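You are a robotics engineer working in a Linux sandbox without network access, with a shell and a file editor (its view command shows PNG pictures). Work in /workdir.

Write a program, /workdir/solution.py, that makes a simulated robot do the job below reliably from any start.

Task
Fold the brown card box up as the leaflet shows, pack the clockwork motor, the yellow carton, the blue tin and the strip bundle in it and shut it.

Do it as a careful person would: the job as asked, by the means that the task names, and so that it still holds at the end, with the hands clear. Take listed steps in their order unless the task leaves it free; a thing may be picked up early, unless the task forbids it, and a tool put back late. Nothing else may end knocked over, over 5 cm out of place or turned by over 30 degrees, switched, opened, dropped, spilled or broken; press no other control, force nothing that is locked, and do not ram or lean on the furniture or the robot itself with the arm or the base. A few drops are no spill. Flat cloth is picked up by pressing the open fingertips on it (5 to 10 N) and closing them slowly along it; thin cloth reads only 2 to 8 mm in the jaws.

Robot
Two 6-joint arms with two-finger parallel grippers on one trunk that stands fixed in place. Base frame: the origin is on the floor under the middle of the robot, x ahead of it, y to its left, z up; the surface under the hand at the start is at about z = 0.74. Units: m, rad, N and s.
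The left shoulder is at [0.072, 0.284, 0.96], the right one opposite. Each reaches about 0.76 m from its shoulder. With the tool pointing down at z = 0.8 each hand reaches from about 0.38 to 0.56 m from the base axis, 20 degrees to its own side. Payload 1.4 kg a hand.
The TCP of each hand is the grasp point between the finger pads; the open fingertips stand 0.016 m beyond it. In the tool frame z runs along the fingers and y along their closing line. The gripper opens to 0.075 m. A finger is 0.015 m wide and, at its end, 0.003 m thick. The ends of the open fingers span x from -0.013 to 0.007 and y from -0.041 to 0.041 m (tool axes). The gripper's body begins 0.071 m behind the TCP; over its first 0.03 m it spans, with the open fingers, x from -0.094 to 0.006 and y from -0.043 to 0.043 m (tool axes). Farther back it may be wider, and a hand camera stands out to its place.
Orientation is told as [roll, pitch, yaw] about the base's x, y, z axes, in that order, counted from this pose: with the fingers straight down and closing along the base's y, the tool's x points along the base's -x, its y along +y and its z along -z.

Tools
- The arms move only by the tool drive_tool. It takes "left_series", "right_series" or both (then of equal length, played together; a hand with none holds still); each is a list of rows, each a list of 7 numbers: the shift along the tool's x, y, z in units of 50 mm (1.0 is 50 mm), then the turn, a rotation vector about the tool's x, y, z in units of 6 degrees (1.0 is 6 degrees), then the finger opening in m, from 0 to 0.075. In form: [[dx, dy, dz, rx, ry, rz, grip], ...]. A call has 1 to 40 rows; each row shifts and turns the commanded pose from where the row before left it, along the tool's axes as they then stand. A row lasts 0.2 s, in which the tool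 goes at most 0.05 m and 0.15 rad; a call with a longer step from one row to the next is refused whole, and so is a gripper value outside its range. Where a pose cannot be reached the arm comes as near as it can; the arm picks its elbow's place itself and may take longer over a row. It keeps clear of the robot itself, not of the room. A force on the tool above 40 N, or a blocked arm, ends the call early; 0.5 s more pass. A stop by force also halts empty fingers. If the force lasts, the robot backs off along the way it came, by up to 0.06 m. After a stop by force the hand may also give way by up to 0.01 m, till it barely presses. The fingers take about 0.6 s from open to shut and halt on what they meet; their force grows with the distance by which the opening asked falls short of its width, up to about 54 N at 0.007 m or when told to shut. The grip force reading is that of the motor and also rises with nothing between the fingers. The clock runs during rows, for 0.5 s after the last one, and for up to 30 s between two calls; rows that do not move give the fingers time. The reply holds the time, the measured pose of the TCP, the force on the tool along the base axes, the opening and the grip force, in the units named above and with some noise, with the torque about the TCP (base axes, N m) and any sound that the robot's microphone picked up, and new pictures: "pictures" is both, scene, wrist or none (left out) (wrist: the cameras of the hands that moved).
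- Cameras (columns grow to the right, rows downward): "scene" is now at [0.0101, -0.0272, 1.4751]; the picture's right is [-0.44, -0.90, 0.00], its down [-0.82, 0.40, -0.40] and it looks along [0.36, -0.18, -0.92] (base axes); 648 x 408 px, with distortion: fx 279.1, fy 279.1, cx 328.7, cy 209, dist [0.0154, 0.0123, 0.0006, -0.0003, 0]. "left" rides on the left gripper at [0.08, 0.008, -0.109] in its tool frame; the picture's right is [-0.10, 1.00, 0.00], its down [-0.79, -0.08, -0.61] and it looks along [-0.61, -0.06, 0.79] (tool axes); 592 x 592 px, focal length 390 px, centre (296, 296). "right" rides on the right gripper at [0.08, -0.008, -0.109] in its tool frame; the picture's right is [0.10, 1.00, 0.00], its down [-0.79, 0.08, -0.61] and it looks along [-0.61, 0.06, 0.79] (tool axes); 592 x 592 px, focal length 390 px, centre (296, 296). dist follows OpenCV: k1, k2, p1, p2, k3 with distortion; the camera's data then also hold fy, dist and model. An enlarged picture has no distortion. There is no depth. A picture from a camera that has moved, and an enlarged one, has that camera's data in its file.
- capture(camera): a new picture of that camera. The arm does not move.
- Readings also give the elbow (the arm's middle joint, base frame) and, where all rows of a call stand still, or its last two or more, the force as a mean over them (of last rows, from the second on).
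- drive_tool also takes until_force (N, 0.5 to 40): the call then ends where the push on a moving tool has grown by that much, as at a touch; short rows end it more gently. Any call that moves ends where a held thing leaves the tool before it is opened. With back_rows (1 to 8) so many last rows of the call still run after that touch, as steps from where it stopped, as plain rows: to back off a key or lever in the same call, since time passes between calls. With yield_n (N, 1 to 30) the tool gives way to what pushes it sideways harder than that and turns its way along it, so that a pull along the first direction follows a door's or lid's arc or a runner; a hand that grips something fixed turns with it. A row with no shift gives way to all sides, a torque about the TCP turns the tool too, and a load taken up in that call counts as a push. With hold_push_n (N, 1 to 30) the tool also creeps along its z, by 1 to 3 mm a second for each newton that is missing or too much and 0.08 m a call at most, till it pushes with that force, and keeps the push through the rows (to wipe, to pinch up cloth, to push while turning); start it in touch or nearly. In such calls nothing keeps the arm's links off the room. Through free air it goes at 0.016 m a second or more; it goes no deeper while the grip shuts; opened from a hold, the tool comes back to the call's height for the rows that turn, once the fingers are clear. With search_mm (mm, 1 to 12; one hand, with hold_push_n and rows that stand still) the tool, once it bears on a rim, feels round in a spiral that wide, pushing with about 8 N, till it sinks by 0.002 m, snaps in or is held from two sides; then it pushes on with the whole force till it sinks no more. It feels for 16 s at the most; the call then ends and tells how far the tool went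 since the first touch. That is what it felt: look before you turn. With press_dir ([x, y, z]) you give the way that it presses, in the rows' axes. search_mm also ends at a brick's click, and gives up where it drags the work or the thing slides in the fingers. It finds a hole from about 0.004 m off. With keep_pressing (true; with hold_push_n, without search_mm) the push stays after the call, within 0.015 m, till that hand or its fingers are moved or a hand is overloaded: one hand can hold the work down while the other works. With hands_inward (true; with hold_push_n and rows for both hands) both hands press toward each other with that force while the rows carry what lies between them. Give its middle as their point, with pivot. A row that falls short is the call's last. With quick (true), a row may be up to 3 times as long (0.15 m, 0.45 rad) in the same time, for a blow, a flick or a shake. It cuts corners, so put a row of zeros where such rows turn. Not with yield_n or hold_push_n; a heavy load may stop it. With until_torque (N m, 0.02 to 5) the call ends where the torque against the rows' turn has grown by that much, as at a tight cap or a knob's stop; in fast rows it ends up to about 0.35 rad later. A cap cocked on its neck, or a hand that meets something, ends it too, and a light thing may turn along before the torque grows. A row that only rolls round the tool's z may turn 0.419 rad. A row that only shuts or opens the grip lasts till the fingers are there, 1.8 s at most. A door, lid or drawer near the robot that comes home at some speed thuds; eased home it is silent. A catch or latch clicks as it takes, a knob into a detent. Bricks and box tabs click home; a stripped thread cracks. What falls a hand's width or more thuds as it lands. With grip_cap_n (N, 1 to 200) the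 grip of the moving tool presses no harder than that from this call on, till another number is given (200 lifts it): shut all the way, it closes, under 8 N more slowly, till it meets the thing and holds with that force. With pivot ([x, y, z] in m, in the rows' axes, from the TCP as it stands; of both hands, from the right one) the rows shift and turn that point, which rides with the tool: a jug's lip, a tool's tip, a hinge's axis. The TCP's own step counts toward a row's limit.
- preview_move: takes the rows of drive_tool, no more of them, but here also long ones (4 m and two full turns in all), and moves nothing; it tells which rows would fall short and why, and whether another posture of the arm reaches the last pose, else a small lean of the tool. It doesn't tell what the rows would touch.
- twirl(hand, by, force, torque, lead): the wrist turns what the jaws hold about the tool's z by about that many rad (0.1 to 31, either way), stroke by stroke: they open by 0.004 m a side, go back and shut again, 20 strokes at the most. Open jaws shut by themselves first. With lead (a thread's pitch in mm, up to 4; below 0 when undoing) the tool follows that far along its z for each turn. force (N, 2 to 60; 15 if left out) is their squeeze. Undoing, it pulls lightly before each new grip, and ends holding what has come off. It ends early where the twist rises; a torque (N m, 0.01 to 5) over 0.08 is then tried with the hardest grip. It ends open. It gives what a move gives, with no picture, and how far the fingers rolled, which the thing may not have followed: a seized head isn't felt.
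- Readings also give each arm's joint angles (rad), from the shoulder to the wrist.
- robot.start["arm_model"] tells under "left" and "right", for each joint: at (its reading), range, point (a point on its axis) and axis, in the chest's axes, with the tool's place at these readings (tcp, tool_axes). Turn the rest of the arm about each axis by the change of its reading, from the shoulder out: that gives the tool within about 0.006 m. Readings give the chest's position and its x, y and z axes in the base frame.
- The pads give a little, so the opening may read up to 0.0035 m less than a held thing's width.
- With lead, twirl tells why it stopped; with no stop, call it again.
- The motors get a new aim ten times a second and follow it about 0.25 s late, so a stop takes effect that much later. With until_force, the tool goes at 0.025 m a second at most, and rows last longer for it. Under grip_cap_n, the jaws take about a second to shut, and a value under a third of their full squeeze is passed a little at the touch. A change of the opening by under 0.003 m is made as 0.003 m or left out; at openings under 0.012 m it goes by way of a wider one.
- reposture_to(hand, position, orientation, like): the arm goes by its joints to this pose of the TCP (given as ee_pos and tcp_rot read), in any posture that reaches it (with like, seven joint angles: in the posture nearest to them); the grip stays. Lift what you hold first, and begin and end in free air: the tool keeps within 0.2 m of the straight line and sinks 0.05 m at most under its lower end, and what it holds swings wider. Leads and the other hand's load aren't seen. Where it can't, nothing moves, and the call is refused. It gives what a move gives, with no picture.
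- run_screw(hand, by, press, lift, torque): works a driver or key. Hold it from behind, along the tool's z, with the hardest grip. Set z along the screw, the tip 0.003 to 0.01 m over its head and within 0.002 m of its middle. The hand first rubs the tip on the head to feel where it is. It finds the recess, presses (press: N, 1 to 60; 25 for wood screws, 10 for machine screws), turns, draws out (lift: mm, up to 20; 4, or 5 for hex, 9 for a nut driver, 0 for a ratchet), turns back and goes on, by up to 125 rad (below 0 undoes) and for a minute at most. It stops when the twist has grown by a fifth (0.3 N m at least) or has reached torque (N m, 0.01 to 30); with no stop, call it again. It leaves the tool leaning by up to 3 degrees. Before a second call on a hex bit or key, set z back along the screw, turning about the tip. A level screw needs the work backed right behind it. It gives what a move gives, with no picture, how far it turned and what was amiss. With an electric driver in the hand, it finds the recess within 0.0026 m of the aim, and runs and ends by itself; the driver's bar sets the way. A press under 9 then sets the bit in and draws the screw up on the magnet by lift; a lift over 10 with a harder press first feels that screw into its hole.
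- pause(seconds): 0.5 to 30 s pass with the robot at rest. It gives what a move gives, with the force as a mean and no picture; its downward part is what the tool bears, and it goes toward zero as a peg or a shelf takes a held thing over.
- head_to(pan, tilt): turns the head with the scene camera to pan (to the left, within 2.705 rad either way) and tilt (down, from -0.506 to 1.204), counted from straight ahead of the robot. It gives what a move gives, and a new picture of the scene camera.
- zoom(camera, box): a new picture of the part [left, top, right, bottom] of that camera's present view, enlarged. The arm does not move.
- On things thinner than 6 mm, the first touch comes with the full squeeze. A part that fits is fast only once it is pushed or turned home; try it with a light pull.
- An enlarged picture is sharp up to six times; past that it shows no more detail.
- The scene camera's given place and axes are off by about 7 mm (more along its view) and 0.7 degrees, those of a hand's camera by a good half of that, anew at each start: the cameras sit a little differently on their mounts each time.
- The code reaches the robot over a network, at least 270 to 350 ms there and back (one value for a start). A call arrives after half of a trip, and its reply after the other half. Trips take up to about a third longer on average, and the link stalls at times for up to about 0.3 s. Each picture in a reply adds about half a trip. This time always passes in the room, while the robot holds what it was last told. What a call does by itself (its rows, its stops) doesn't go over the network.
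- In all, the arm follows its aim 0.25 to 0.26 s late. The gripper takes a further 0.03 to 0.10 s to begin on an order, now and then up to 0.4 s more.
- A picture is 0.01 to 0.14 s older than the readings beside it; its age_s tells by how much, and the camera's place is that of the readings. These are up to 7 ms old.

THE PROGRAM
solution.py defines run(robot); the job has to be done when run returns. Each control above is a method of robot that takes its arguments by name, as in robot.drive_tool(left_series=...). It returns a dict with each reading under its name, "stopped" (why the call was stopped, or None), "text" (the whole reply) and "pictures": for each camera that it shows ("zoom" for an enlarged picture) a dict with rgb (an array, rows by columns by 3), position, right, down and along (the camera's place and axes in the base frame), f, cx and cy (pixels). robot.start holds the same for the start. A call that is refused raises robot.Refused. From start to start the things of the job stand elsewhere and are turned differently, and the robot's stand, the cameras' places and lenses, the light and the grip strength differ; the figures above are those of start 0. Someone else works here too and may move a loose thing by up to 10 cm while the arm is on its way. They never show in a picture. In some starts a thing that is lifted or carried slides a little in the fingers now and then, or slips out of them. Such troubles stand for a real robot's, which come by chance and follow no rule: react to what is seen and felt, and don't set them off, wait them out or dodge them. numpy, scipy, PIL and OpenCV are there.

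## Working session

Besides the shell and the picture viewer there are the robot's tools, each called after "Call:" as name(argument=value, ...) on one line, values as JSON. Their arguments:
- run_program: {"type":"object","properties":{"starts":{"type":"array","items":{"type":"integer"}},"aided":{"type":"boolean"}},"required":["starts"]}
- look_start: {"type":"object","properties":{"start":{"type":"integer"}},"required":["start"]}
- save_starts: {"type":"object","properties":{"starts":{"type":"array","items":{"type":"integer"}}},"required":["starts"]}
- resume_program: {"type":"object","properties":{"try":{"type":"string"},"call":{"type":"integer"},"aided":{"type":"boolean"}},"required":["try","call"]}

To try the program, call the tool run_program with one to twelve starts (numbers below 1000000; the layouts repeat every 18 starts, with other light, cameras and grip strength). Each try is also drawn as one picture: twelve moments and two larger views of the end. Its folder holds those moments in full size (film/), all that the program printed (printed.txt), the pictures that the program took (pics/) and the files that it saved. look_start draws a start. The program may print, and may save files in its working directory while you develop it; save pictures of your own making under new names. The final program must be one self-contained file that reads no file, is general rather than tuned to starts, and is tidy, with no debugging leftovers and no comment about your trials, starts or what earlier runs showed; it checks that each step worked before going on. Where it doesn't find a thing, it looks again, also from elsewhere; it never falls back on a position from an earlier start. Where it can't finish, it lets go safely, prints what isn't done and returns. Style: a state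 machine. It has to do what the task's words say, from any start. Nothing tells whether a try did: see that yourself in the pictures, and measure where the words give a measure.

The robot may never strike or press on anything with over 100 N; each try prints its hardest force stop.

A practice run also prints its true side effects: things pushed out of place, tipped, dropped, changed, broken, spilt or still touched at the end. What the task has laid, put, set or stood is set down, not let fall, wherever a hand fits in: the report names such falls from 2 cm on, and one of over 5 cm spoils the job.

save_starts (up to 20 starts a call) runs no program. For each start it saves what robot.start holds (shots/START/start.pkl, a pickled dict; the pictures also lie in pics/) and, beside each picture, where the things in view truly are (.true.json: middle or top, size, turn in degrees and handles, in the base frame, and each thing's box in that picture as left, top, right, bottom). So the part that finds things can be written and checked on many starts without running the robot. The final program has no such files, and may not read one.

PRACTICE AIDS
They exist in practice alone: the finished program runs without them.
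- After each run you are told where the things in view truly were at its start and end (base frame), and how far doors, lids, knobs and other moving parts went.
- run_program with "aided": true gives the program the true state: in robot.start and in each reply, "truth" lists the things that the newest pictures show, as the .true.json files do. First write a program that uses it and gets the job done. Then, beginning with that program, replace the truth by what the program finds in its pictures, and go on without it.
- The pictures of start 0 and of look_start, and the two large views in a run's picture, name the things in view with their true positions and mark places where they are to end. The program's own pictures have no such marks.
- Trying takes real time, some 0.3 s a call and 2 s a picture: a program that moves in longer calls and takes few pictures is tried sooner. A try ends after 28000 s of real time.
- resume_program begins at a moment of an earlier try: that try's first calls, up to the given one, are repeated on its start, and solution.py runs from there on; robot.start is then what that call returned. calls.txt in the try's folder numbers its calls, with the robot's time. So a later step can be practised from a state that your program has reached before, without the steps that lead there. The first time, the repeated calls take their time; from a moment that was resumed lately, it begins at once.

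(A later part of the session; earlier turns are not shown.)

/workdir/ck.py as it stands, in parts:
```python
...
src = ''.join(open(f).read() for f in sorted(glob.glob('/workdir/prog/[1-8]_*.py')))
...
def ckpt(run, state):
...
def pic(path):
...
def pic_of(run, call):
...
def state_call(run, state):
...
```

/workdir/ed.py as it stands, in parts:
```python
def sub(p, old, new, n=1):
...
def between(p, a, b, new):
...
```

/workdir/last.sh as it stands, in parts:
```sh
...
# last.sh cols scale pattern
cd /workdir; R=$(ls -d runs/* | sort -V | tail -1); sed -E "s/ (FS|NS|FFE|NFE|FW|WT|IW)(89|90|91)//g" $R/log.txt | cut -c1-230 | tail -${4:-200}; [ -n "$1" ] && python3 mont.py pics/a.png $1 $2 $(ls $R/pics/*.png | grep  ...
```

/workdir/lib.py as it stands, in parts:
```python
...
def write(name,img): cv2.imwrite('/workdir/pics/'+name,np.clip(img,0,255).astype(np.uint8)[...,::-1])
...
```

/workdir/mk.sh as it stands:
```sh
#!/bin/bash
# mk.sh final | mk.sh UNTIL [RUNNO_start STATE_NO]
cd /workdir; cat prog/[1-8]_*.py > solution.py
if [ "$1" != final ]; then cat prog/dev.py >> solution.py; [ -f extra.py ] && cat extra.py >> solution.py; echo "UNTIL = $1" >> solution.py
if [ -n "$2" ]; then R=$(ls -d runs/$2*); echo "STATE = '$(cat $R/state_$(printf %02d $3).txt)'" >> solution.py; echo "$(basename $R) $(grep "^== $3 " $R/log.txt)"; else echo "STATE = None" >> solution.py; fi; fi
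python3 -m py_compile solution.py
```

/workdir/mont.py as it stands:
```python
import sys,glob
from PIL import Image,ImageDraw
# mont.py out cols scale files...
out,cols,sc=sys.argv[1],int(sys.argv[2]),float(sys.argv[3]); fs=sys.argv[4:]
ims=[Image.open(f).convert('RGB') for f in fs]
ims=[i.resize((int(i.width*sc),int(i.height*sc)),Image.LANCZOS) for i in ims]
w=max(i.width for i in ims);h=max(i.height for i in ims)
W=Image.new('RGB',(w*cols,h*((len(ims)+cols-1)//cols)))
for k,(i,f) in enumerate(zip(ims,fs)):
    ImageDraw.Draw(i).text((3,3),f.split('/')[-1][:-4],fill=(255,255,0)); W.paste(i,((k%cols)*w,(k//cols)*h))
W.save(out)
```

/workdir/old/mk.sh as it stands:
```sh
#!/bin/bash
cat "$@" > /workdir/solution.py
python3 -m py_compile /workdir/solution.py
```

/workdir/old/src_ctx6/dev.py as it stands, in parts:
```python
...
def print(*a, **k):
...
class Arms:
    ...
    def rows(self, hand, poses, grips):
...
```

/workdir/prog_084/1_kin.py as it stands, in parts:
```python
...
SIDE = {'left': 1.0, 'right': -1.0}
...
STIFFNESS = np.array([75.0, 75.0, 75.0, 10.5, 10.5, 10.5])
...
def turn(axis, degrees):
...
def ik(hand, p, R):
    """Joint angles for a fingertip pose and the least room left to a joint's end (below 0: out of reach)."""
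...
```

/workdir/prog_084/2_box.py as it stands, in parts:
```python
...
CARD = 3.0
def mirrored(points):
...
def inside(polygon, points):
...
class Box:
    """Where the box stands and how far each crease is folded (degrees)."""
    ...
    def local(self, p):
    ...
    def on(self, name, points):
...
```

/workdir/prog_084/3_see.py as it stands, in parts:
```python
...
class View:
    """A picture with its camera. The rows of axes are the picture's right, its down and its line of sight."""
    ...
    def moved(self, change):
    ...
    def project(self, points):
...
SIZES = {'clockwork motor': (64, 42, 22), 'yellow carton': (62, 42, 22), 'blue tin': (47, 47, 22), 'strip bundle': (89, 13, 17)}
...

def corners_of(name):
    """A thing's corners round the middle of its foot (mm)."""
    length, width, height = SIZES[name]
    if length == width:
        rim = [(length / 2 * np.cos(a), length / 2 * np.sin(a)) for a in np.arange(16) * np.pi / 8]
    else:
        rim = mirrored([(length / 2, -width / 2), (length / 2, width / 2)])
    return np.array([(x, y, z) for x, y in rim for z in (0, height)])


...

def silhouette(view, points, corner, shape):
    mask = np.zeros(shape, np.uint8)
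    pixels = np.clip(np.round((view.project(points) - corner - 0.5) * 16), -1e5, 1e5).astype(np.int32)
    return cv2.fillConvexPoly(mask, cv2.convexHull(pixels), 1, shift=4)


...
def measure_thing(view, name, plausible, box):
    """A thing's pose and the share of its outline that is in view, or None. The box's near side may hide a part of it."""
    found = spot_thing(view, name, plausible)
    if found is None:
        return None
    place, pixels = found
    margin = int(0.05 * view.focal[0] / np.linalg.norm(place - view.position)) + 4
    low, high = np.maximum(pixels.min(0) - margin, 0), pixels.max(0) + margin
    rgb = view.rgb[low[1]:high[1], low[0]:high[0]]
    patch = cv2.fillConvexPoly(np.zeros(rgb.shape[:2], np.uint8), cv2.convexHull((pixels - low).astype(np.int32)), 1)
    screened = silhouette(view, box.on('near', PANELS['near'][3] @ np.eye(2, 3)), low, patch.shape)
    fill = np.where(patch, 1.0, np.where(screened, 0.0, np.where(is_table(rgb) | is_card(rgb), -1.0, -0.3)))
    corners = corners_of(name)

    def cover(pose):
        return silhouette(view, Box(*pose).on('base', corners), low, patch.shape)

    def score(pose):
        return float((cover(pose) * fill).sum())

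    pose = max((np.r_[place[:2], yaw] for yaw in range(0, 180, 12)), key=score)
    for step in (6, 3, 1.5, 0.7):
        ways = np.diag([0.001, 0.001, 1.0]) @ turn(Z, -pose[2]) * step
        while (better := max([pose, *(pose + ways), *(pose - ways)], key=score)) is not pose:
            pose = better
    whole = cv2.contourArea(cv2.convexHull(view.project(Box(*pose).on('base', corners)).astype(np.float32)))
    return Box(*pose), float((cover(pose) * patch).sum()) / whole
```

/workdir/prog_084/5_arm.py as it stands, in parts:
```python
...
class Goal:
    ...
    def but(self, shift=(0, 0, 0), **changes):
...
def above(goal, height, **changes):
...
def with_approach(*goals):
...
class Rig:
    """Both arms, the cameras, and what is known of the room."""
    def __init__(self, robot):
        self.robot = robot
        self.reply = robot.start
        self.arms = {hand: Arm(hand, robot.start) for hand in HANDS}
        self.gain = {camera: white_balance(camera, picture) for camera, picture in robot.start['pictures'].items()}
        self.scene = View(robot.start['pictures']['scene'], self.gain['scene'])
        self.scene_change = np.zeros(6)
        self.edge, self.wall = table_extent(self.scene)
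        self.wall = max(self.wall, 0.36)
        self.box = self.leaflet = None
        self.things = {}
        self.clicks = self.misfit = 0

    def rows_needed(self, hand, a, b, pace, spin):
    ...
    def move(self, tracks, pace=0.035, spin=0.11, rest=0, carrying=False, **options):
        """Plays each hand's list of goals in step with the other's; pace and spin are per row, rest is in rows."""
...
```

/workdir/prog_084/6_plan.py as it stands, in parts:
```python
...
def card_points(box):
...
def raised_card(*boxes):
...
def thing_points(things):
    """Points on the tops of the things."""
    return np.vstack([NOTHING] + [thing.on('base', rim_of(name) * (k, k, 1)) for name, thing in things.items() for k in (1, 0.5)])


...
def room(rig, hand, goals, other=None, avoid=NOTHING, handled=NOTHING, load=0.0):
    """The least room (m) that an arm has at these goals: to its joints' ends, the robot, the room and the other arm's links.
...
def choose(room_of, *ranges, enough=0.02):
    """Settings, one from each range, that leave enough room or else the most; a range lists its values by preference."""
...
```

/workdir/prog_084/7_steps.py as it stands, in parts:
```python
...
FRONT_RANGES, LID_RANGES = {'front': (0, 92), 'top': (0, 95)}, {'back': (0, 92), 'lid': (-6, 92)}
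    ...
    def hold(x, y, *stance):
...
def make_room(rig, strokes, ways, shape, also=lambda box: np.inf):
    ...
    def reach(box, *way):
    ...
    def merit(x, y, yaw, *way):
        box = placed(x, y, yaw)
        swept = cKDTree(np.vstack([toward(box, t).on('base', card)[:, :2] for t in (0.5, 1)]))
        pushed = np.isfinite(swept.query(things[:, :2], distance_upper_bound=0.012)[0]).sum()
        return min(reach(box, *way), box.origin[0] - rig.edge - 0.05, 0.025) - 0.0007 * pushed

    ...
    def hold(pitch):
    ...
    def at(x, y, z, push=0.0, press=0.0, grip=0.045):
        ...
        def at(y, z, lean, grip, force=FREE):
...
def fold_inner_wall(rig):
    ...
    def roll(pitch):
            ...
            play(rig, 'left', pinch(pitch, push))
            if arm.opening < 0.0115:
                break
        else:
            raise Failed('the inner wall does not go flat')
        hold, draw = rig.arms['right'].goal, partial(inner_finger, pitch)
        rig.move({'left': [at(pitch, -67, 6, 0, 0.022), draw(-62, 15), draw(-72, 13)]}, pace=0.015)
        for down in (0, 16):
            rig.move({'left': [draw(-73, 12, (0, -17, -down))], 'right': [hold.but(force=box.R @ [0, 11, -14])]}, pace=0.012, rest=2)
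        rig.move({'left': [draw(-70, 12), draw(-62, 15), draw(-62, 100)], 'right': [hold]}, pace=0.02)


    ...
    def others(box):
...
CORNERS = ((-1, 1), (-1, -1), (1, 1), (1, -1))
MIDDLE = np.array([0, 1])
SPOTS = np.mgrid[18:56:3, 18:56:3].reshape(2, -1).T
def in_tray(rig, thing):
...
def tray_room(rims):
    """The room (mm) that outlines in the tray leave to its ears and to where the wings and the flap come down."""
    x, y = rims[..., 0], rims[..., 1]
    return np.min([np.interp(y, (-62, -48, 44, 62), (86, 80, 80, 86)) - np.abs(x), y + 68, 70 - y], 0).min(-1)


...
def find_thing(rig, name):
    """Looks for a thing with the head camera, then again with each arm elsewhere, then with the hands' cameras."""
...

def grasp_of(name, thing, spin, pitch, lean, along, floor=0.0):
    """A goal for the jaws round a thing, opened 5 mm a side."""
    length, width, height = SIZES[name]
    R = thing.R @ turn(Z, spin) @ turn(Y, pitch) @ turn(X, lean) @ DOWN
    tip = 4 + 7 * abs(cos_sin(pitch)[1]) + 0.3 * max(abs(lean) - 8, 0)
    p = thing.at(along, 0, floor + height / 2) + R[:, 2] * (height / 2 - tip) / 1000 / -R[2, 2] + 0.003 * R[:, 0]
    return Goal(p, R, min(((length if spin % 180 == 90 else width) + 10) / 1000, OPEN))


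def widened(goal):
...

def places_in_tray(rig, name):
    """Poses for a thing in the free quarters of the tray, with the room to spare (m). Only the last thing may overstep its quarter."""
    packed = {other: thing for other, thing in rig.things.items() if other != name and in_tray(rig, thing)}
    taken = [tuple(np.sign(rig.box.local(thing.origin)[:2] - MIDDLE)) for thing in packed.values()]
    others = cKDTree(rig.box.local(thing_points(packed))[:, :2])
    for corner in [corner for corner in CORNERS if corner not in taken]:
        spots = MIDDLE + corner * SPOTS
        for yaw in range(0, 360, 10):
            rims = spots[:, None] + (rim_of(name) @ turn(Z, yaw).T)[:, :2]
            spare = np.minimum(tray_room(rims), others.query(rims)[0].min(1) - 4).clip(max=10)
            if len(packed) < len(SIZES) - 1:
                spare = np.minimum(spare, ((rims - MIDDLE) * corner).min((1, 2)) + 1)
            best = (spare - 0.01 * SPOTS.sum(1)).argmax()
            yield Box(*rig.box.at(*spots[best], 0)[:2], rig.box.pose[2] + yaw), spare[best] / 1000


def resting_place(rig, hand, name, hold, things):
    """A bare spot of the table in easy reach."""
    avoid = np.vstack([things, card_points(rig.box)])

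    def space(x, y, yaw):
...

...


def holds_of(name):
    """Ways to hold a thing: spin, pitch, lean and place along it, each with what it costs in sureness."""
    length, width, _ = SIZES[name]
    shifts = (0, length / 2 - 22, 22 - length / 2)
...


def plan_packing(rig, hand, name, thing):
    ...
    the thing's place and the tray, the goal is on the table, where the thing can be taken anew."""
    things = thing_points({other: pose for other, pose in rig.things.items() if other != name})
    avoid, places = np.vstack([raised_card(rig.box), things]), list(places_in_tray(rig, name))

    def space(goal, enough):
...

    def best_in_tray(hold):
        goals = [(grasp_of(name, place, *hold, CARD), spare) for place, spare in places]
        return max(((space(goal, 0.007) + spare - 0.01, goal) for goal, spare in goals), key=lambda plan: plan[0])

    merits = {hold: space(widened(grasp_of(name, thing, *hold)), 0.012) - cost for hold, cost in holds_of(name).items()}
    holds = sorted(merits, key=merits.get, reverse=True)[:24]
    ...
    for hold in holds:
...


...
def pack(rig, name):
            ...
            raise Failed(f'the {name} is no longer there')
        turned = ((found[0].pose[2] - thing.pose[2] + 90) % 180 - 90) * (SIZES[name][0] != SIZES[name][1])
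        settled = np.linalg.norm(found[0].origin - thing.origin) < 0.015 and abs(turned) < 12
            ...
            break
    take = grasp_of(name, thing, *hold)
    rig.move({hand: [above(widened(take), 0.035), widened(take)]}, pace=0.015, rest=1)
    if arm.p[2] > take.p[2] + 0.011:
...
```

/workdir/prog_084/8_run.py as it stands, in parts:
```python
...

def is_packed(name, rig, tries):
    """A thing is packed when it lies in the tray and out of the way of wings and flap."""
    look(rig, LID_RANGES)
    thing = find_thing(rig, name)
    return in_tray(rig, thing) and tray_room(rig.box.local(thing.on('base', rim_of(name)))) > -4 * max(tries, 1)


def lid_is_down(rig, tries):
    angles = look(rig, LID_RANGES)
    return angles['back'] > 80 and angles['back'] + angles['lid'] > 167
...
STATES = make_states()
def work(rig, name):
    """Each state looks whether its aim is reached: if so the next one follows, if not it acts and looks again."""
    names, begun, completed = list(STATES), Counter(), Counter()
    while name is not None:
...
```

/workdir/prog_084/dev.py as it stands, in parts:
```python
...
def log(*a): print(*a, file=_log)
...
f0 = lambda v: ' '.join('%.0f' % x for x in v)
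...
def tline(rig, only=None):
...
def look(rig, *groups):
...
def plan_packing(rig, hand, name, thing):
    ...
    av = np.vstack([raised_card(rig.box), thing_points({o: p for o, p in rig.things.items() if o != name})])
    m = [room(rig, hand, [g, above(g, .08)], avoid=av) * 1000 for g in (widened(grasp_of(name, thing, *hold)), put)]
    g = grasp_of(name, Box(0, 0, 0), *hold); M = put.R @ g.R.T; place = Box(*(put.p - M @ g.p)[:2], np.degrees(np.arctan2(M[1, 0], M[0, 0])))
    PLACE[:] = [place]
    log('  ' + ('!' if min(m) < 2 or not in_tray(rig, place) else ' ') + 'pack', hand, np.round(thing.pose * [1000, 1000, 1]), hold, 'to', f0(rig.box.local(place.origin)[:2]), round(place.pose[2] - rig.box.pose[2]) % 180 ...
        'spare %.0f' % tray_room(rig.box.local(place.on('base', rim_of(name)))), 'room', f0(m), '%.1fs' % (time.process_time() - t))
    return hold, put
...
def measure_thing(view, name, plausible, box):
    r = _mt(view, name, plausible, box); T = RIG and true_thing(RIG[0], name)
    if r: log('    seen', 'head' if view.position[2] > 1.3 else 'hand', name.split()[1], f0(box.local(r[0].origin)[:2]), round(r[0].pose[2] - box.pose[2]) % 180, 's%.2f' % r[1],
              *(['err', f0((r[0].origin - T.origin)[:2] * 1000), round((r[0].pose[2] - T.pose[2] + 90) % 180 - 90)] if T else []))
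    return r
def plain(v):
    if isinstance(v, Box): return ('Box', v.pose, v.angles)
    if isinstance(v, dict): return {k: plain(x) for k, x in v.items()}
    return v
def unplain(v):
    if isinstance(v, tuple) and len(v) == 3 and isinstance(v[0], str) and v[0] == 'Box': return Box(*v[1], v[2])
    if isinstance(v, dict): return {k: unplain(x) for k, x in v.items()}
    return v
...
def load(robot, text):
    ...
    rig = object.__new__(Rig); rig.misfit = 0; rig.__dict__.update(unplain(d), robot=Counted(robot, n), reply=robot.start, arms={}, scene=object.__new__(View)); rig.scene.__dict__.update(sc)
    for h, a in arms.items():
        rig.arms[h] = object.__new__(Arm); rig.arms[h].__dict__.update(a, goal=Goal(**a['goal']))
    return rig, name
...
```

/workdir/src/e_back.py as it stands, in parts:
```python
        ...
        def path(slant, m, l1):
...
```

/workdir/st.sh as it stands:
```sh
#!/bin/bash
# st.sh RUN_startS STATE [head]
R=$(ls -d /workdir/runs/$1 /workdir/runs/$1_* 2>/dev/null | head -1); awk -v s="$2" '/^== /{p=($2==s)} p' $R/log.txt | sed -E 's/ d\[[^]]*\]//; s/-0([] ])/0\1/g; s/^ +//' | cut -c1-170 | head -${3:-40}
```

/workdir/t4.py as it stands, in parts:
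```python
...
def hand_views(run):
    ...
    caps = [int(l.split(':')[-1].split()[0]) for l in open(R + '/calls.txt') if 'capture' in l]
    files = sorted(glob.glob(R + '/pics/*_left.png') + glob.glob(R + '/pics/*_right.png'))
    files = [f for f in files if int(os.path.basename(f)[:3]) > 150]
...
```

View /tmp/m.png

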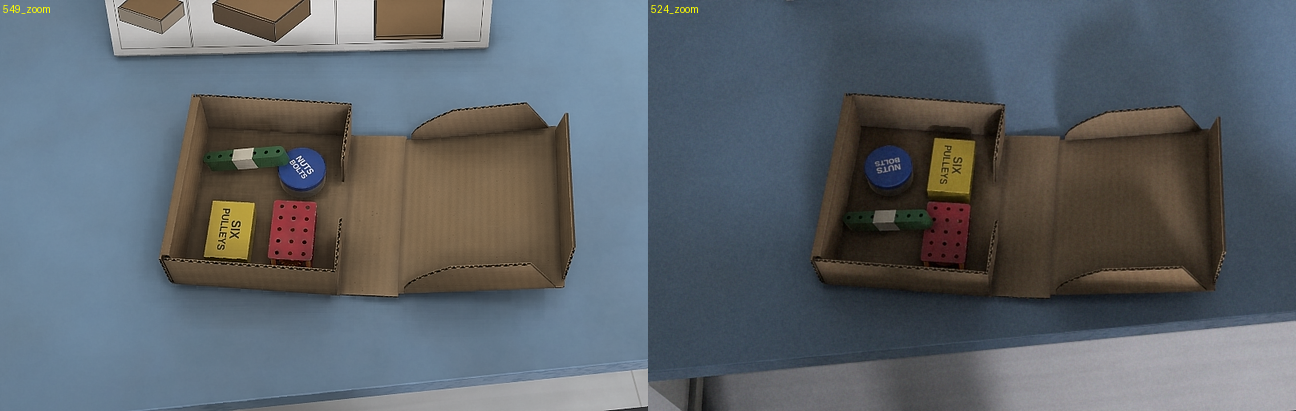

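```bash
cd /workdir && sed -n 60,97p prog/2_box.py && cat ed.py && cat dry.sh && grep -n "SIZES\|grasp_of\|rim_of\|measure_thing\|things" dry.py
```

```text
class Box:
    """Where the box stands and how far each crease is folded (degrees)."""

    def __init__(self, x, y, yaw, angles=None):
        self.pose = np.array([x, y, yaw], float)
        self.origin = np.array([x, y, TABLE])
        self.R = turn(Z, yaw)
        self.angles = dict.fromkeys(PANELS, 0.0) | (angles or {})

    def folded(self, angles):
        return Box(*self.pose, self.angles | angles)

    def at(self, x, y, z):
        return self.origin + self.R @ [x, y, z] / 1000

    def local(self, p):
        return (p - self.origin) @ self.R * 1000

    def frame(self, name):
        """Rotation and shift that take a panel's points from the flat blank (m) to the room."""
        parent, pivot, axis, _ = PANELS[name]
        if parent is None:
            return self.R, self.origin
        R, shift = self.frame(parent)
        fold, pivot = turn([*axis, 0], self.angles[name]), np.array([*pivot, CARD / 2]) / 1000
        return R @ fold, shift + R @ (pivot - fold @ pivot)

    def on(self, name, points):
        R, shift = self.frame(name)
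        return np.asarray(points, float) @ R.T / 1000 + shift

    def tool(self, yaw, about_x=0.0, about_y=0.0):
        """Tool axes: fingers down, camera on the box's +x, turned by yaw, then tilted about the box's axes."""
        return self.R @ turn(Y, about_y) @ turn(X, about_x) @ turn(Z, yaw + 180) @ DOWN


def sub(p, old, new, n=1):
    p='/workdir/prog/'+p; s=open(p).read(); assert s.count(old)>=1, (p, old[:60]); open(p,'w').write(s.replace(old,new) if n==0 else s.replace(old,new,n))
def between(p, a, b, new):
    p='/workdir/prog/'+p; s=open(p).read(); i=s.index(a); j=s.index(b,i); open(p,'w').write(s[:i]+new+s[j:])
#!/bin/bash
cd /workdir; OMP_NUM_THREADS=1 W=${W:-70} python3 dry.py "$@" 2>&1 | grep -v '^The box' | tr '\n' ' ' | sed -E "s/ +/ /g; s/ ([0-9]+ t[0-9]+ n)/\n\1/g; s/ [0-9.]+s//g; s/'tray': //g"; echo
8:        d = json.load(open(f'/workdir/shots/{s}/pics/000_{cam}.true.json')); T |= {t['name']: t for t in (d if isinstance(d, list) else d.get('things', d.get('truth', [])))}
27:    rig.things = {n: Box(*T[n]['centre'][:2], T[n]['yaw']) if n in T else Box(*dflt[n]) for n in G['SIZES']}
29:    G['find_thing'] = lambda rig, n: rig.things[n]; G['Rig'].hand_view = lambda *a: None; G['Arm'].true_view = lambda *a: None
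30:    G['measure_thing'] = lambda v, n, p, b: (rig.things[n], 1.0); G['save'] = G['note_things'] = G['Rig'].wide_view = lambda *a: None
33:    def set_down(*a): sd(*a); rig.things[cur[0]] = cur[1]
```

```bash
cd /workdir && cat > extra.py <<'EOF'
_drive2 = Rig.drive
def drive(self, rows, options):
    if len(rows) == 2 and rows['right'][-1].force.any() and rows['left'][-1].force.any():
        n = len(rows['left'])
        for k in range(0, n, 2):
            stop = _drive2(self, {h: g[k:k + 2] for h, g in rows.items()}, options)
            A = self.arms['right']; L = self.arms['left']; B = self.box
            log('      row', k, f0(B.local(A.p)), 'F', f0(A.force @ B.R), 'ft', f0(np.array(self.reply['right_ft_force']) @ B.R), self.reply['right_wrist_torque'], 'tau', (STIFFNESS * (ik('right', *A.command)[0] - A.q)).round(1), '| l', f0(B.local(L.p)), f0(L.force @ B.R), 'ft', f0(np.array(self.reply['left_ft_force']) @ B.R), tline(self))
            if stop: return stop
        return None
    return _drive2(self, rows, options)
Rig.drive = drive
MOST_TRIES = 1
EOF
./mk.sh 10 084_start77 9
```

```text
084_start77 == 9 fold the inner wall call 200 t482
```

Call:
resume_program(try="084_start77", call=200, aided=true)

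```text
start 77: the program ran to its end; ended at 557 s after 43 calls; force stops 0; side effects: none; picture: runs/086_start77/film.png
truly, at the start (base frame, m): brown card box middle [0.406, -0.016, 0.741], turned -170.0 degrees; clockwork motor middle [0.646, -0.328, 0.751], turned 173.0 degrees; brown card box inside top [0.406, -0.018, 0.743], turned -170.0 degrees; yellow carton middle [0.293, 0.322, 0.751], turned 83.0 degrees; blue tin middle [0.36, 0.245, 0.751], turned 101.0 degrees; strip bundle middle [0.418, -0.434, 0.748], turned 124.0 degrees; brown card box right front ear middle [0.27, 0.069, 0.741], turned to -0.0 degrees (shut 90.0, open 0.0); brown card box wall top middle [0.382, 0.122, 0.741], turned to -0.0 degrees (shut 90.0, open 0.0); brown card box front wall middle [0.387, 0.091, 0.741], turned to -0.0 degrees (shut 90.0, open 0.0); brown card box inner wall middle [0.377, 0.152, 0.741], turned to -0.0 degrees (shut 90.0, open 0.0); brown card box right side middle [0.288, -0.037, 0.741], turned to 0.0 degrees (shut 90.0, open 0.0); brown card box left front ear middle [0.505, 0.11, 0.741], turned to -0.0 degrees (shut 90.0, open 0.0); brown card box right back ear middle [0.307, -0.143, 0.741], turned to 0.0 degrees (shut 90.0, open 0.0); brown card box right lid wing middle [0.336, -0.248, 0.741], turned to 0.0 degrees (shut 90.0, open 0.0); brown card box left side middle [0.523, 0.004, 0.741], turned to 0.0 degrees (shut 90.0, open 0.0); brown card box back wall middle [0.425, -0.124, 0.741], turned to -0.0 degrees (shut 90.0, open 0.0)
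truly, at the end (base frame, m): brown card box middle [0.421, -0.009, 0.741], turned -178.0 degrees; clockwork motor middle [0.646, -0.328, 0.751], turned 173.0 degrees; brown card box inside top [0.422, -0.01, 0.743], turned -178.0 degrees; yellow carton middle [0.293, 0.322, 0.751], turned 83.0 degrees; blue tin middle [0.36, 0.245, 0.751], turned 101.0 degrees; strip bundle middle [0.418, -0.434, 0.748], turned 124.0 degrees; brown card box lid flap middle [0.432, -0.321, 0.744], turned to 0.0 degrees (shut 90.0, open 0.0); brown card box right lid wing middle [0.321, -0.229, 0.743], turned to 0.0 degrees (shut 90.0, open 0.0); brown card box lid middle [0.429, -0.222, 0.743], turned to -0.9 degrees (shut 90.0, open 0.0); brown card box wall top middle [0.419, 0.07, 0.797], turned to 80.6 degrees (shut 90.0, open 0.0); brown card box right front ear middle [0.356, 0.068, 0.77], turned to 89.6 degrees (shut 90.0, open 0.0); brown card box front wall middle [0.419, 0.073, 0.769], turned to 89.6 degrees (shut 90.0, open 0.0); brown card box inner wall middle [0.419, 0.066, 0.771], turned to 98.6 degrees (shut 90.0, open 0.0); brown card box left front ear middle [0.481, 0.072, 0.77], turned to 89.6 degrees (shut 90.0, open 0.0); brown card box right back ear middle [0.327, -0.119, 0.769], turned to -12.0 degrees (shut 90.0, open 0.0); brown card box left lid wing middle [0.537, -0.221, 0.744], turned to 1.3 degrees (shut 90.0, open 0.0)
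truly, parts that move: brown card box right front ear turns from 90 (shut) to 0 (open) degrees: -0 at the start, -28.3 to 154.6 on the way, 89.6 at the end; brown card box wall top turns from 90 (shut) to 0 (open) degrees: -0 at the start, -0.1 to 97 on the way, 80.6 at the end; brown card box front wall turns from 90 (shut) to 0 (open) degrees: -0 at the start, -0 to 90.5 on the way, 89.6 at the end; brown card box inner wall turns from 90 (shut) to 0 (open) degrees: -0 at the start, -0 to 102.2 on the way, 98.6 at the end; brown card box right side turns from 90 (shut) to 0 (open) degrees: 0 at the start, 0 to 147.1 on the way, 88.7 at the end; brown card box left front ear turns from 90 (shut) to 0 (open) degrees: -0 at the start, -27.6 to 148.8 on the way, 89.6 at the end; brown card box right back ear turns from 90 (shut) to 0 (open) degrees: 0 at the start, -28.2 to 0 on the way, -12 at the end; brown card box right lid wing turns from 90 (shut) to 0 (open) degrees: 0 at the start, 0 to 0 on the way, 0 at the end
```

```bash
cd /workdir && ./st.sh 086_start77 9 70 | grep -E '^(row|\. 2(19|2[0-3]))' | cut -c1-150
```

```text
row 0 -10 61 4 F 0 0 -4 ft 0 1 6 [0.02, 0.01, 0.03] tau [-0.1  1.8  0.8  0.1  0.1 -0. ] | l 1 -80 5 0 0 0 ft 0 -1 0 | 1 -1 0 WT78 IW101
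row 2 -11 61 4 F 0 0 -9 ft -1 0 10 [0.02, 0.04, 0.04] tau [-0.1  3.7  1.8  0.2  0.2 -0. ] | l 1 -80 5 0 0 -1 ft 2 0 2 | 1 -1 0 
row 4 -12 61 5 F 0 0 -14 ft 0 -1 16 [0.04, 0.05, 0.02] tau [-0.   5.6  3.1  0.3  0.4 -0. ] | l 1 -80 5 0 0 -2 ft 1 -1 2 | 1 -1 0 
row 6 -12 61 6 F 0 0 -18 ft 1 0 24 [0.08, 0.01, 0.0] tau [ 0.1  7.7  3.7  0.5  0.6 -0. ] | l 0 -81 5 -1 0 -3 ft 0 -1 2 | 1 -1 0 
row 8 -12 61 6 F 0 0 -18 ft 0 0 22 [0.12, 0.01, 0.01] tau [ 0.1  7.7  3.8  0.5  0.6 -0. ] | l 0 -81 5 -1 0 -3 ft 2 0 2 | 1 -1 0 
. 223 l[0 -81 5]e[5 -3 0]F[-1 0 -3]o14.9 | 1 -1 0 
row 0 -11 62 5 F 0 2 -18 ft 0 -2 21 [0.09, 0.0, -0.01] tau [-0.6  7.6  3.9  0.6  1.  -0. ] | l -3 -96 14 0 -2 1 ft 0 3 -2 | 1 -1 0 
row 2 -11 61 5 F 0 4 -17 ft 1 -3 21 [0.16, -0.01, 0.0] tau [-1.4  7.6  4.   0.8  1.3 -0. ] | l -3 -96 14 0 -6 1 ft 1 6 0 | 1 -1 0 
row 4 -10 61 5 F 0 6 -16 ft 1 -6 19 [0.2, 0.04, 0.08] tau [-2.2  7.4  4.3  1.   1.6 -0. ] | l -5 -95 14 0 -9 0 ft 1 8 0 | 1 -1 0 
row 6 -10 61 5 F 0 8 -16 ft 1 -9 19 [0.19, -0.06, 0.0] tau [-2.9  7.4  4.3  1.2  1.9 -0.1] | l -5 -95 14 0 -12 1 ft 0 11 1 | 1 -1 0 
row 8 -10 60 5 F 0 10 -15 ft 1 -10 17 [0.26, -0.05, -0.02] tau [-3.8  7.   5.1  1.3  2.2 -0.1] | l -7 -95 15 1 -15 1 ft 0 17 0 | 1 -1 0 
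row 10 -10 60 5 F 0 11 -15 ft 2 -11 18 [0.25, -0.05, 0.03] tau [-4.1  7.   5.1  1.4  2.4 -0.1] | l -7 -94 15 1 -17 1 ft 2 14 1 | 1 -1 0 
row 12 -10 60 5 F 0 11 -15 ft 1 -11 17 [0.2, -0.01, -0.04] tau [-4.1  7.   5.2  1.4  2.4 -0.1] | l -7 -94 15 1 -17 1 ft 1 15 0 | 1 -1 0 
row 0 -10 60 5 F 0 11 -15 ft 1 -11 17 [0.24, -0.03, 0.02] tau [-4.1  7.   5.2  1.4  2.4 -0.1] | l -7 -95 14 1 -17 -6 ft 0 17 7 | 1 -1 0 
row 2 -10 60 5 F 0 11 -15 ft 1 -9 16 [0.29, 0.03, 0.03] tau [-4.1  7.   5.2  1.4  2.4 -0.1] | l -6 -95 9 1 -17 -10 ft 1 14 11 | 1 -1 0 
row 4 -10 60 5 F 0 11 -15 ft 2 -11 17 [0.21, 0.03, -0.01] tau [-4.1  7.   5.2  1.4  2.4 -0.1] | l -7 -95 10 2 -18 -13 ft 0 16 15 | 1 -1 0 
row 6 -10 60 5 F 0 11 -15 ft 1 -11 17 [0.23, 0.03, 0.02] tau [-4.1  7.   5.2  1.4  2.4 -0.1] | l -6 -95 10 2 -18 -13 ft -1 15 15 | 1 -1 0 
```

```bash
cd /workdir && rm extra.py; ./st.sh 084_start77 9 70 | grep -A9 -E '^\. 21[789]' | tail -11 | cut -c1-150; ./st.sh 084_start78 9 170 | grep -B6 FAIL | tail -7 | cut -c1-150; sed -n '221,225p' runs/084_start77/calls.txt; cat dry.py | sed -n 20,50p
```

```text
. 217 l[-1 -70 5]e[4 6 -1]F[0 -1 -10]o28.2 | 0 -2 0 WT88 IW72
. 218 l[-1 -74 6]e[4 2 0]F[0 -1 -7]o22.3 | 0 -2 0 WT84 IW81
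stop ['left'] stopped in row 5 (left hand): the held thing left the tool; 
. 220 l[-1 -78 5]e[4 -1 0]F[-1 0 -2]o13.9 | 0 -1 0 FS88 NS88 FW90 WT71 IW104
. 221 l[0 -81 5]e[5 -5 0]F[-1 0 -1]o8.4 | 0 -1 0 IW111
. 222 l[-5 -91 17]e[0 0 0]F[0 0 0]o40.0 | 0 -1 0 IW109
. 223 l[-7 -95 17]e[0 0 0]F[0 0 0]o40.0 r[-10 61 5]e[0 0 0]F[0 0 0] | -1 -6 0 WT74 IW105
# stopped in row 10 (right hand): the force on the tool passed its limit at 40 N (the readings are from after the stop); the commanded pose is now the
!FAIL fold the inner wall a move was cut short: stopped in row 10 (right hand): the force on the tool passed its limit at 40 N (the readings are from 
. 224 l[-3 -102 17]e[4 -8 1]F[0 1 -1]o60.1 r[-10 65 4]e[0 3 -1]F[0 -1 0] | -1 -6 0 
choose withdraw [0.06, 0.02, 0] 37 0.0s
. 256 l[-1 -75 5]e[4 1 0]F[0 0 -7]o20.5 | 1 -3 0 
. 257 l[-2 -78 5]e[2 0 -1]F[0 0 -2]o14.6 | 1 -3 0 
. 258 l[-2 -80 5]e[3 -4 -1]F[0 0 0]o8.4 | 1 -3 0 
. 259 l[-3 -91 16]e[2 1 -1]F[0 0 0]o40.4 | 1 -3 0 
. 260 l[-3 -116 13]e[0 0 0]F[0 0 0]o40.4 r[-11 74 4]e[0 0 0]F[0 0 0] | 1 -34 -2/1 WT80 IW99
# stopped in row 14 (right hand): the force on the tool passed its limit at 46 N (the readings are from after the stop); the commanded pose is now the
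!FAIL fold the inner wall a move was cut short: stopped in row 14 (right hand): the force on the tool passed its limit at 46 N (the readings are from 
221 526.1 s drive_tool
222 527.8 s drive_tool
223 530.6 s drive_tool
224 532.0 s drive_tool
225 533.7 s drive_tool
                return r
            return f
    rig = G['Rig'](Robot()); b = T['brown card box']
    rig.leaflet = G['find_leaflet'](rig.scene, rig.hidden(rig.scene))
    if s == 11: rig.leaflet = Box(0.66, -0.08, 0)
    rig.box = Box(*b['centre'][:2], b['yaw'] % 360)
    dflt = {'clockwork motor': (.6, -.5, 0), 'blue tin': (.55, .25, 0), 'strip bundle': (.4, -.45, 0)}
    rig.things = {n: Box(*T[n]['centre'][:2], T[n]['yaw']) if n in T else Box(*dflt[n]) for n in G['SIZES']}
    G['look'] = lambda rig, *g: rig.box.angles; G['log'] = log; G['check_unmoved'] = lambda rig: None
    G['find_thing'] = lambda rig, n: rig.things[n]; G['Rig'].hand_view = lambda *a: None; G['Arm'].true_view = lambda *a: None
    G['measure_thing'] = lambda v, n, p, b: (rig.things[n], 1.0); G['save'] = G['note_things'] = G['Rig'].wide_view = lambda *a: None
    pp = G['plan_packing']; sd = G['set_down']; cur = []
    def plan(rig, hand, name, thing): r = pp(rig, hand, name, thing); cur[:] = name, G['PLACE'][0]; return r
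    def set_down(*a): sd(*a); rig.things[cur[0]] = cur[1]
    G['plan_packing'] = plan; G['set_down'] = set_down
    P = G['Rig'].plan
    def checked(self, tracks, pace, spin):
        rows = P(self, tracks, pace, spin); worst = {}
        n = len(next(iter(rows.values())))
        for k in range(0, n, 2):
            at = {h: rows[h][k] if h in rows else self.arms[h].goal for h in G['HANDS']}; C = {}
            for h, g in at.items():
                q = self.arms[h].joints_for(g); C[h] = G['capsules'](h, q, g.grip)
                if h not in rows: continue
                lies = G['capsules'](h, G['ik'](h, g.p, g.R)[0], g.grip); m, r = G['beads'](lies[2:])
                lim = np.minimum(q - G['Q_LOW'], G['Q_HIGH'] - q)
                for key, v in (('J%d' % (lim.argmin() + 1), 0.15 * lim.min()), ('reach', 0.15 * G['ik'](h, g.p, g.R)[1] + 0.001), ('body', G['body_clearance'](C[h]) + 0.004), ('leaf', (G['leaflet_distance'](self, m) - r).min()), ('wall', self.wall + .02 - (m[:, 1] + r).max())):
                    worst[h[0] + key] = min(worst.get(h[0] + key, 1), v)
            worst['gap'] = min(worst.get('gap', 1), G['clearance'](C['left'], C['right']) - 0.003)
        bad = {k: round(v * 1000) for k, v in worst.items() if v < 0}
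        if bad: log('  !!', bad, 'call', self.robot.n + 1)
```

```bash
cd /workdir && cat > /tmp/e.py <<'EOF'
import sys; sys.path.insert(0,'/workdir')
from ed import *
between('3_see.py', 'def corners_of(name):', 'def silhouette(', '''def corners_of(size):
    """A thing's corners round the middle of its foot (mm). One that is as wide as long is round."""
    length, width, height = size
    if length == width:
        rim = [(length / 2 * np.cos(a), length / 2 * np.sin(a)) for a in np.arange(16) * np.pi / 8]
    else:
        rim = mirrored([(length / 2, -width / 2), (length / 2, width / 2)])
    return np.array([(x, y, z) for x, y in rim for z in (0, height)])


def rim_of(size):
    """Points round the edge of a thing's top (mm)."""
    top = corners_of(size)[1::2]
    return np.vstack([top + t * (np.roll(top, 1, 0) - top) for t in np.arange(0, 1, len(top) / 48)])


class Thing(Box):
    """Where a thing lies, and its length, width and height as it lies there (mm)."""

    def __init__(self, size, x, y, yaw):
        super().__init__(x, y, yaw)
        self.size = size

    def rim(self, scale=1):
        return self.on('base', rim_of(self.size) * (scale, scale, 1))

    def distance(self, points):
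        """How far points lie outside its outline (mm); below zero inside."""
        rounding = self.size[0] / 2 * (self.size[0] == self.size[1])
        beyond = np.abs(self.local(points)[..., :2]) - np.divide(self.size[:2], 2) + rounding
        return np.linalg.norm(beyond.clip(0), axis=-1) + beyond.max(-1).clip(max=0) - rounding


''')
s=open('prog/3_see.py').read(); i=s.index('    corners = corners_of(name)\n')
open('prog/3_see.py','w').write(s[:i]+'''
    def fit(size):
        corners = corners_of(size)

        def cover(pose):
            return silhouette(view, Box(*pose).on('base', corners), low, patch.shape)

        def score(pose):
            return float((cover(pose) * fill).sum())

        pose = max((np.r_[place[:2], yaw] for yaw in range(0, 180, 12)), key=score)
        for step in (6, 3, 1.5, 0.7):
            ways = np.diag([0.001, 0.001, 1.0]) @ turn(Z, -pose[2]) * step
            while (better := max([pose, *(pose + ways), *(pose - ways)], key=score)) is not pose:
                pose = better
        whole = cv2.contourArea(cv2.convexHull(view.project(Box(*pose).on('base', corners)).astype(np.float32)))
        return score(pose), Thing(size, *pose), float((cover(pose) * patch).sum()) / whole

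    length, width, height = SIZES[name]
    flat = fit(SIZES[name])
    on_edge = fit((length, height, width)) if length > width > height else flat
    return on_edge[1:] if on_edge[0] > 1.05 * flat[0] else flat[1:]


''')
sub('3_see.py', '''"""A thing's pose and the share of its outline that is in view, or None. The box's near side may hide a part of it."""''',
 '''"""A thing, flat or on its edge, and the share of its outline that is in view, or None. The box's near side may hide a part of it."""''')
sub('6_plan.py', "[thing.on('base', rim_of(name) * (k, k, 1)) for name, thing in things.items() for k in (1, 0.5)]", "[thing.rim(scale) for thing in things.values() for scale in (1, 0.5)]")
f='7_steps.py'
sub(f, "y + 68, 70 - y", "y + 64, 70 - y")
sub(f, "def grasp_of(name, thing, spin", "def grasp_of(thing, spin")
sub(f, "    length, width, height = SIZES[name]\n    R = thing.R", "    length, width, height = thing.size\n    R = thing.R")
sub(f, "tip = 4 + 7 *", "tip = 3 + 7 *")
between(f, 'def places_in_tray(', 'def holds_of(', '''def places_in_tray(rig, size, packed):
    """Places for a thing in the free quarters of the tray, with the room to spare (m). Only the last thing may overstep its quarter."""
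    taken = [tuple(np.sign(rig.box.local(thing.origin)[:2] - MIDDLE)) for thing in packed]
    for corner in [corner for corner in CORNERS if corner not in taken]:
        spots = MIDDLE + corner * SPOTS
        for yaw in range(0, 360, 10):
            rims = spots[:, None] + (rim_of(size) @ turn(Z, yaw).T)[:, :2]
            gaps = [thing.distance(rig.box.on('base', rims @ np.eye(2, 3))).min(1) - 1 for thing in packed]
            if len(packed) < len(SIZES) - 1:
                gaps.append(((rims - MIDDLE) * corner).min((1, 2)) + 1)
            spare = np.min([tray_room(rims), *gaps], 0).clip(max=10)
            best = (spare - 0.01 * SPOTS.sum(1)).argmax()
            yield Thing(size, *rig.box.at(*spots[best], 0)[:2], rig.box.pose[2] + yaw), spare[best] / 1000


def resting_place(rig, hand, size, hold, things):
    """A bare spot of the table in easy reach."""
    avoid = np.vstack([things, card_points(rig.box)])

    def space(x, y, yaw):
        goal = widened(grasp_of(Thing(size, x, y, yaw), *hold))
        return min(room(rig, hand, with_approach(goal), avoid=avoid, load=0.065), x - rig.edge - 0.05, rig.wall - 0.07 - y)

    aside = SIDE[hand] * np.array([0.4, 0.34, 0.46, 0.28, 0.52, 0.22])
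    return Thing(size, *choose(space, (0.38, 0.33, 0.43, 0.28, 0.48), aside, range(0, 360, 45)))


''')
sub(f, "def holds_of(name):", "def holds_of(size):")
sub(f, "length, width, _ = SIZES[name]", "length, width, _ = size")
sub(f, '''    things = thing_points({other: pose for other, pose in rig.things.items() if other != name})
    avoid, places = np.vstack([raised_card(rig.box), things]), list(places_in_tray(rig, name))
''', '''    others = {other: rig.things[other] for other in rig.things if other != name}
    things, packed = thing_points(others), [other for other in others.values() if in_tray(rig, other)]
    avoid, places = np.vstack([raised_card(rig.box), things]), list(places_in_tray(rig, thing.size, packed))
''')
sub(f, "grasp_of(name, ", "grasp_of(", 0)
sub(f, "holds_of(name).items()", "holds_of(thing.size).items()")
sub(f, "resting_place(rig, hand, name, hold, things)", "resting_place(rig, hand, thing.size, hold, things)")
sub(f, "space(goal, 0.007) + spare - 0.01,", "space(goal, 0.007) + spare - 0.01 + 2 * min(spare, 0),")
between(f, "        turned = ((found[0].pose[2]", "    rig.move({hand: [above(widened(take)", '''        before, thing = thing, found[0]
        turned = ((thing.pose[2] - before.pose[2] + 90) % 180 - 90) * (thing.size[0] != thing.size[1])
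        rig.things[name] = thing = Thing(thing.size, *thing.pose[:2], before.pose[2] + turned)
        if thing.size == before.size and np.linalg.norm(thing.origin - before.origin) < 0.015 and abs(turned) < 12:
            break
    take = grasp_of(thing, *hold, CARD * in_tray(rig, thing))
''')
sub(f, "widened(take)]}, pace=0.015, rest=1)", "widened(take)]}, pace=0.015, rest=2)")
sub(f, "(0, -17, -down))], 'right': [hold.but(force=box.R @ [0, 11, -14])]}, pace=0.012, rest=2)", "(0, -16, -down))], 'right': [hold.but(force=box.R @ [0, 8, -21])]}, pace=0.009, rest=2)")
f='8_run.py'
between(f, 'def is_packed(', 'def lid_is_down', '''def is_packed(name, rig, tries):
    """A thing is packed when it lies in the tray, out of the way of wings and flap. One that has fallen in is set down anew if it can be."""
    look(rig, LID_RANGES)
    thing = find_thing(rig, name)
    was_set_down = tries > 0 or rig.begun['pack the ' + name] > 3
    return was_set_down and tray_room(rig.box.local(thing.rim())) > -4 * max(tries, 1)


''')
sub(f, "list(STATES), Counter(), Counter()", "list(STATES), rig.begun, Counter()")
sub('5_arm.py', "        self.things = {}\n", "        self.things = {}\n        self.begun = Counter()\n")
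f='dev.py'
sub(f, "grasp_of(name, thing,", "grasp_of(thing,")
sub(f, "grasp_of(name, Box(0, 0, 0), *hold)", "grasp_of(Thing(thing.size, 0, 0, 0), *hold)")
sub(f, "place = Box(*(put.p", "place = Thing(thing.size, *(put.p")
sub(f, "'spare %.0f' % tray_room(rig.box.local(place.on('base', rim_of(name))))", "'spare %.0f/%.0f' % (tray_room(rig.box.local(place.rim())), min([99] + [t.distance(place.rim()).min() for o, t in rig.things.items() if o != name]))")
sub(f, "'s%.2f' % r[1],", "'s%.2f' % r[1] + ' !EDGE' * (r[0].size != SIZES[name]),")
sub(f, "def plain(v):\n", "def plain(v):\n    if isinstance(v, Thing): return ('Thing', v.pose, v.size)\n")
for g in ('dev.py', '../ck.py'):
    sub(g, "def unplain(v):\n", "def unplain(v):\n    if isinstance(v, tuple) and len(v) == 3 and isinstance(v[0], str) and v[0] == 'Thing': return Thing(v[2], *v[1])\n")
    sub(g, "    for h, a in arms.items():\n        rig.arms[h] = object", "    rig.begun = Counter(); rig.things = {k: t if isinstance(t, Thing) else Thing(SIZES[k], *t.pose) for k, t in rig.things.items()}\n    for h, a in arms.items():\n        rig.arms[h] = object")
sub('../dry.py', "Box(*T[n]['centre'][:2], T[n]['yaw']) if n in T else Box(*dflt[n])", "G['Thing'](G['SIZES'][n], *((*T[n]['centre'][:2], T[n]['yaw']) if n in T else dflt[n]))")
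EOF
python3 /tmp/e.py && grep -n "0.0007 \* pushed" prog/7_steps.py && sed -i 's/0.0007 \* pushed/0.0005 * pushed/' prog/7_steps.py && cat > t_lie.py <<'EOF'
from ck import *
import ck
src2 = src.replace("    return on_edge[1:] if on_edge[0] > 1.05 * flat[0] else flat[1:]", "    return on_edge[0] / flat[0], flat[2], on_edge[1]")
G = {}; exec(src2, G)
res = {}
for R in sorted(glob.glob('runs/084_start*')):
    run = os.path.basename(R); rig = ckpt(run, 18)
    first = int(os.path.basename(pic_of(run, state_call(run, 18) + 1)).split('_')[0])
    files = sorted(glob.glob(R + '/pics/*.png'), key=lambda f: int(os.path.basename(f).split('_')[0]))
    out = []
    for f in [f for f in files if first <= int(os.path.basename(f).split('_')[0]) < first + 60] + [f for f in files if 'scene' in f][:3]:
        cam = f.split('_')[-1][:-4]
        v = View(pic(f), rig.gain['scene' if cam == 'zoom' else cam])
        if cam in ('zoom', 'scene'): v = v.moved(rig.scene_change)
        for name in list(SIZES)[:2]:
            r = G['measure_thing'](v, name, partial(on_table, rig), rig.box)
            if r:
                res.setdefault((cam if cam in ('zoom', 'scene') else 'hand', name), []).append(r[0])
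                if r[0] > 0.97: out.append('%s:%s %.2f s%.2f' % (os.path.basename(f)[:-4], name[:3], r[0], r[1]))
    print(run, *out, sep=' | ')
for k, v in res.items(): print(k, len(v), np.percentile(v, [10, 50, 90]).round(2))
EOF
time python3 t_lie.py
```

```text
264:        return min(reach(box, *way), box.origin[0] - rig.edge - 0.05, 0.025) - 0.0007 * pushed
084_start72 | 547_zoom:yel 1.05 s0.92 | 548_scene:clo 1.01 s0.88 | 548_scene:yel 1.12 s0.77 | 557_zoom:yel 1.04 s0.92 | 558_scene:clo 1.01 s0.90 | 558_scene:yel 1.12 s0.77 | 572_zoom:yel 1.03 s0.92 | 573_scene:yel 1.11 s0.77 | 575_zoom:yel 1.03 s0.93 | 576_scene:yel 1.09 s0.77 | 577_zoom:clo 1.00 s0.10 | 577_zoom:yel 0.98 s0.95 | 000_scene:clo 1.02 s0.86 | 000_scene:yel 2.40 s0.41 | 006_scene:clo 1.01 s0.88 | 006_scene:yel 1.09 s0.78 | 047_scene:clo 1.01 s0.88 | 047_scene:yel 1.09 s0.78
084_start73 | 468_scene:clo 0.98 s0.83 | 483_scene:yel 0.98 s0.83 | 486_scene:yel 0.98 s0.81 | 496_scene:yel 0.99 s0.81 | 000_scene:yel 1.00 s0.80 | 006_scene:clo 0.98 s0.85 | 048_scene:yel 0.98 s0.82
084_start74 | 454_zoom:yel 1.00 s0.57 | 455_scene:clo 0.98 s0.84 | 455_scene:yel 0.99 s0.71 | 469_zoom:yel 1.00 s0.57 | 470_scene:yel 1.01 s0.73 | 472_zoom:yel 1.00 s0.57 | 473_scene:yel 1.00 s0.74 | 494_scene:yel 1.00 s0.83 | 006_scene:yel 1.00 s0.74 | 047_scene:clo 0.98 s0.88 | 047_scene:yel 1.00 s0.71
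084_start75 | 472_zoom:yel 0.97 s0.85 | 473_scene:yel 1.09 s0.72 | 488_scene:yel 1.08 s0.71 | 491_scene:yel 1.06 s0.71 | 512_left:yel 0.99 s0.19 | 006_scene:yel 1.12 s0.71 | 047_scene:yel 1.12 s0.71Traceback (most recent call last):
  File "/workdir/t_lie.py", line 16, in <module>
    r = G['measure_thing'](v, name, partial(on_table, rig), rig.box)
  File "<string>", line 538, in measure_thing
ZeroDivisionError: float division by zero

real	0m12.972s
user	0m12.605s
sys	0m0.289s
```

```bash
cd /workdir && cat > /tmp/e.py <<'EOF'
import sys; sys.path.insert(0,'/workdir')
from ed import *
sub('3_see.py', "sum()) / whole", "sum()) / (whole + 1)")
EOF
python3 /tmp/e.py; cat > t_lie.py <<'EOF'
from ck import *
src2 = src.replace("    return on_edge[1:] if on_edge[0] > 1.05 * flat[0] else flat[1:]", "    return on_edge[0] / flat[0], flat[2], on_edge[1], on_edge[2]")
G = {}; exec(src2, G)
for R in sorted(glob.glob('runs/084_start*') + glob.glob('runs/078_start*')):
    run = os.path.basename(R)
    if not os.path.exists(R + '/state_18.txt'): continue
    rig = ckpt(run, 18)
    files = sorted(glob.glob(R + '/pics/*_left.png') + glob.glob(R + '/pics/*_right.png'), key=lambda f: int(os.path.basename(f).split('_')[0]))
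    out = []
    for f in [f for f in files if int(os.path.basename(f).split('_')[0]) > 200]:
        cam = f.split('_')[-1][:-4]
        v = View(pic(f), rig.gain[cam])
        for name in list(SIZES)[:2]:
            r = G['measure_thing'](v, name, lambda p: np.linalg.norm(v.project(p) - (300, 200)) < 120, rig.box)
            if r: out.append('%s %.2f' % (name[:3], r[0]) + (' s%.2f/%.2f' % (r[1], r[3])) * (r[0] > .9))
    print(run, *out, sep=' | ')
EOF
python3 t_lie.py; python3 mont.py /tmp/m.png 3 0.7 runs/084_start86/pics/{507,521}_left.png $(ls runs/084_start86/pics/4*_right.png | tail -1)
```

```text
078_start38 | clo 0.93 s0.99/0.87
078_start40 | clo 0.66 | yel 0.65
078_start43 | clo 0.69 | yel 0.76
078_start46 | clo 0.73 | yel 0.68
078_start54 | clo 0.65 | yel 0.65
078_start67 | clo 0.78 | clo 0.66 | yel 0.63
078_start70 | clo 0.63 | yel 0.67
084_start72 | clo 0.64 | clo 0.66 | yel 0.65
084_start73 | clo 0.91 s0.92/0.86 | yel 0.68 | yel 0.68
084_start74 | clo 0.95 s0.99/0.88 | yel 0.91 s1.01/0.86 | yel 0.92 s1.01/0.80 | yel 0.67
084_start75 | clo 0.66
084_start77 | clo 0.66 | yel 0.73
084_start78 | clo 0.67 | yel 0.71
084_start80 | clo 0.64 | yel 0.64
084_start81 | clo 0.65 | yel 0.68 | yel 0.68
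084_start83 | clo 0.68 | yel 0.68
084_start84 | clo 0.69 | yel 0.68
084_start86 | clo 0.91 s1.00/0.87 | clo 0.66 | yel 0.82 | yel 1.17 s0.80/0.83 | yel 1.20 s0.80/0.85 | yel 1.28 s0.80/0.89 | yel 1.16 s0.82/0.84
084_start87 | clo 0.69 | yel 0.64
```

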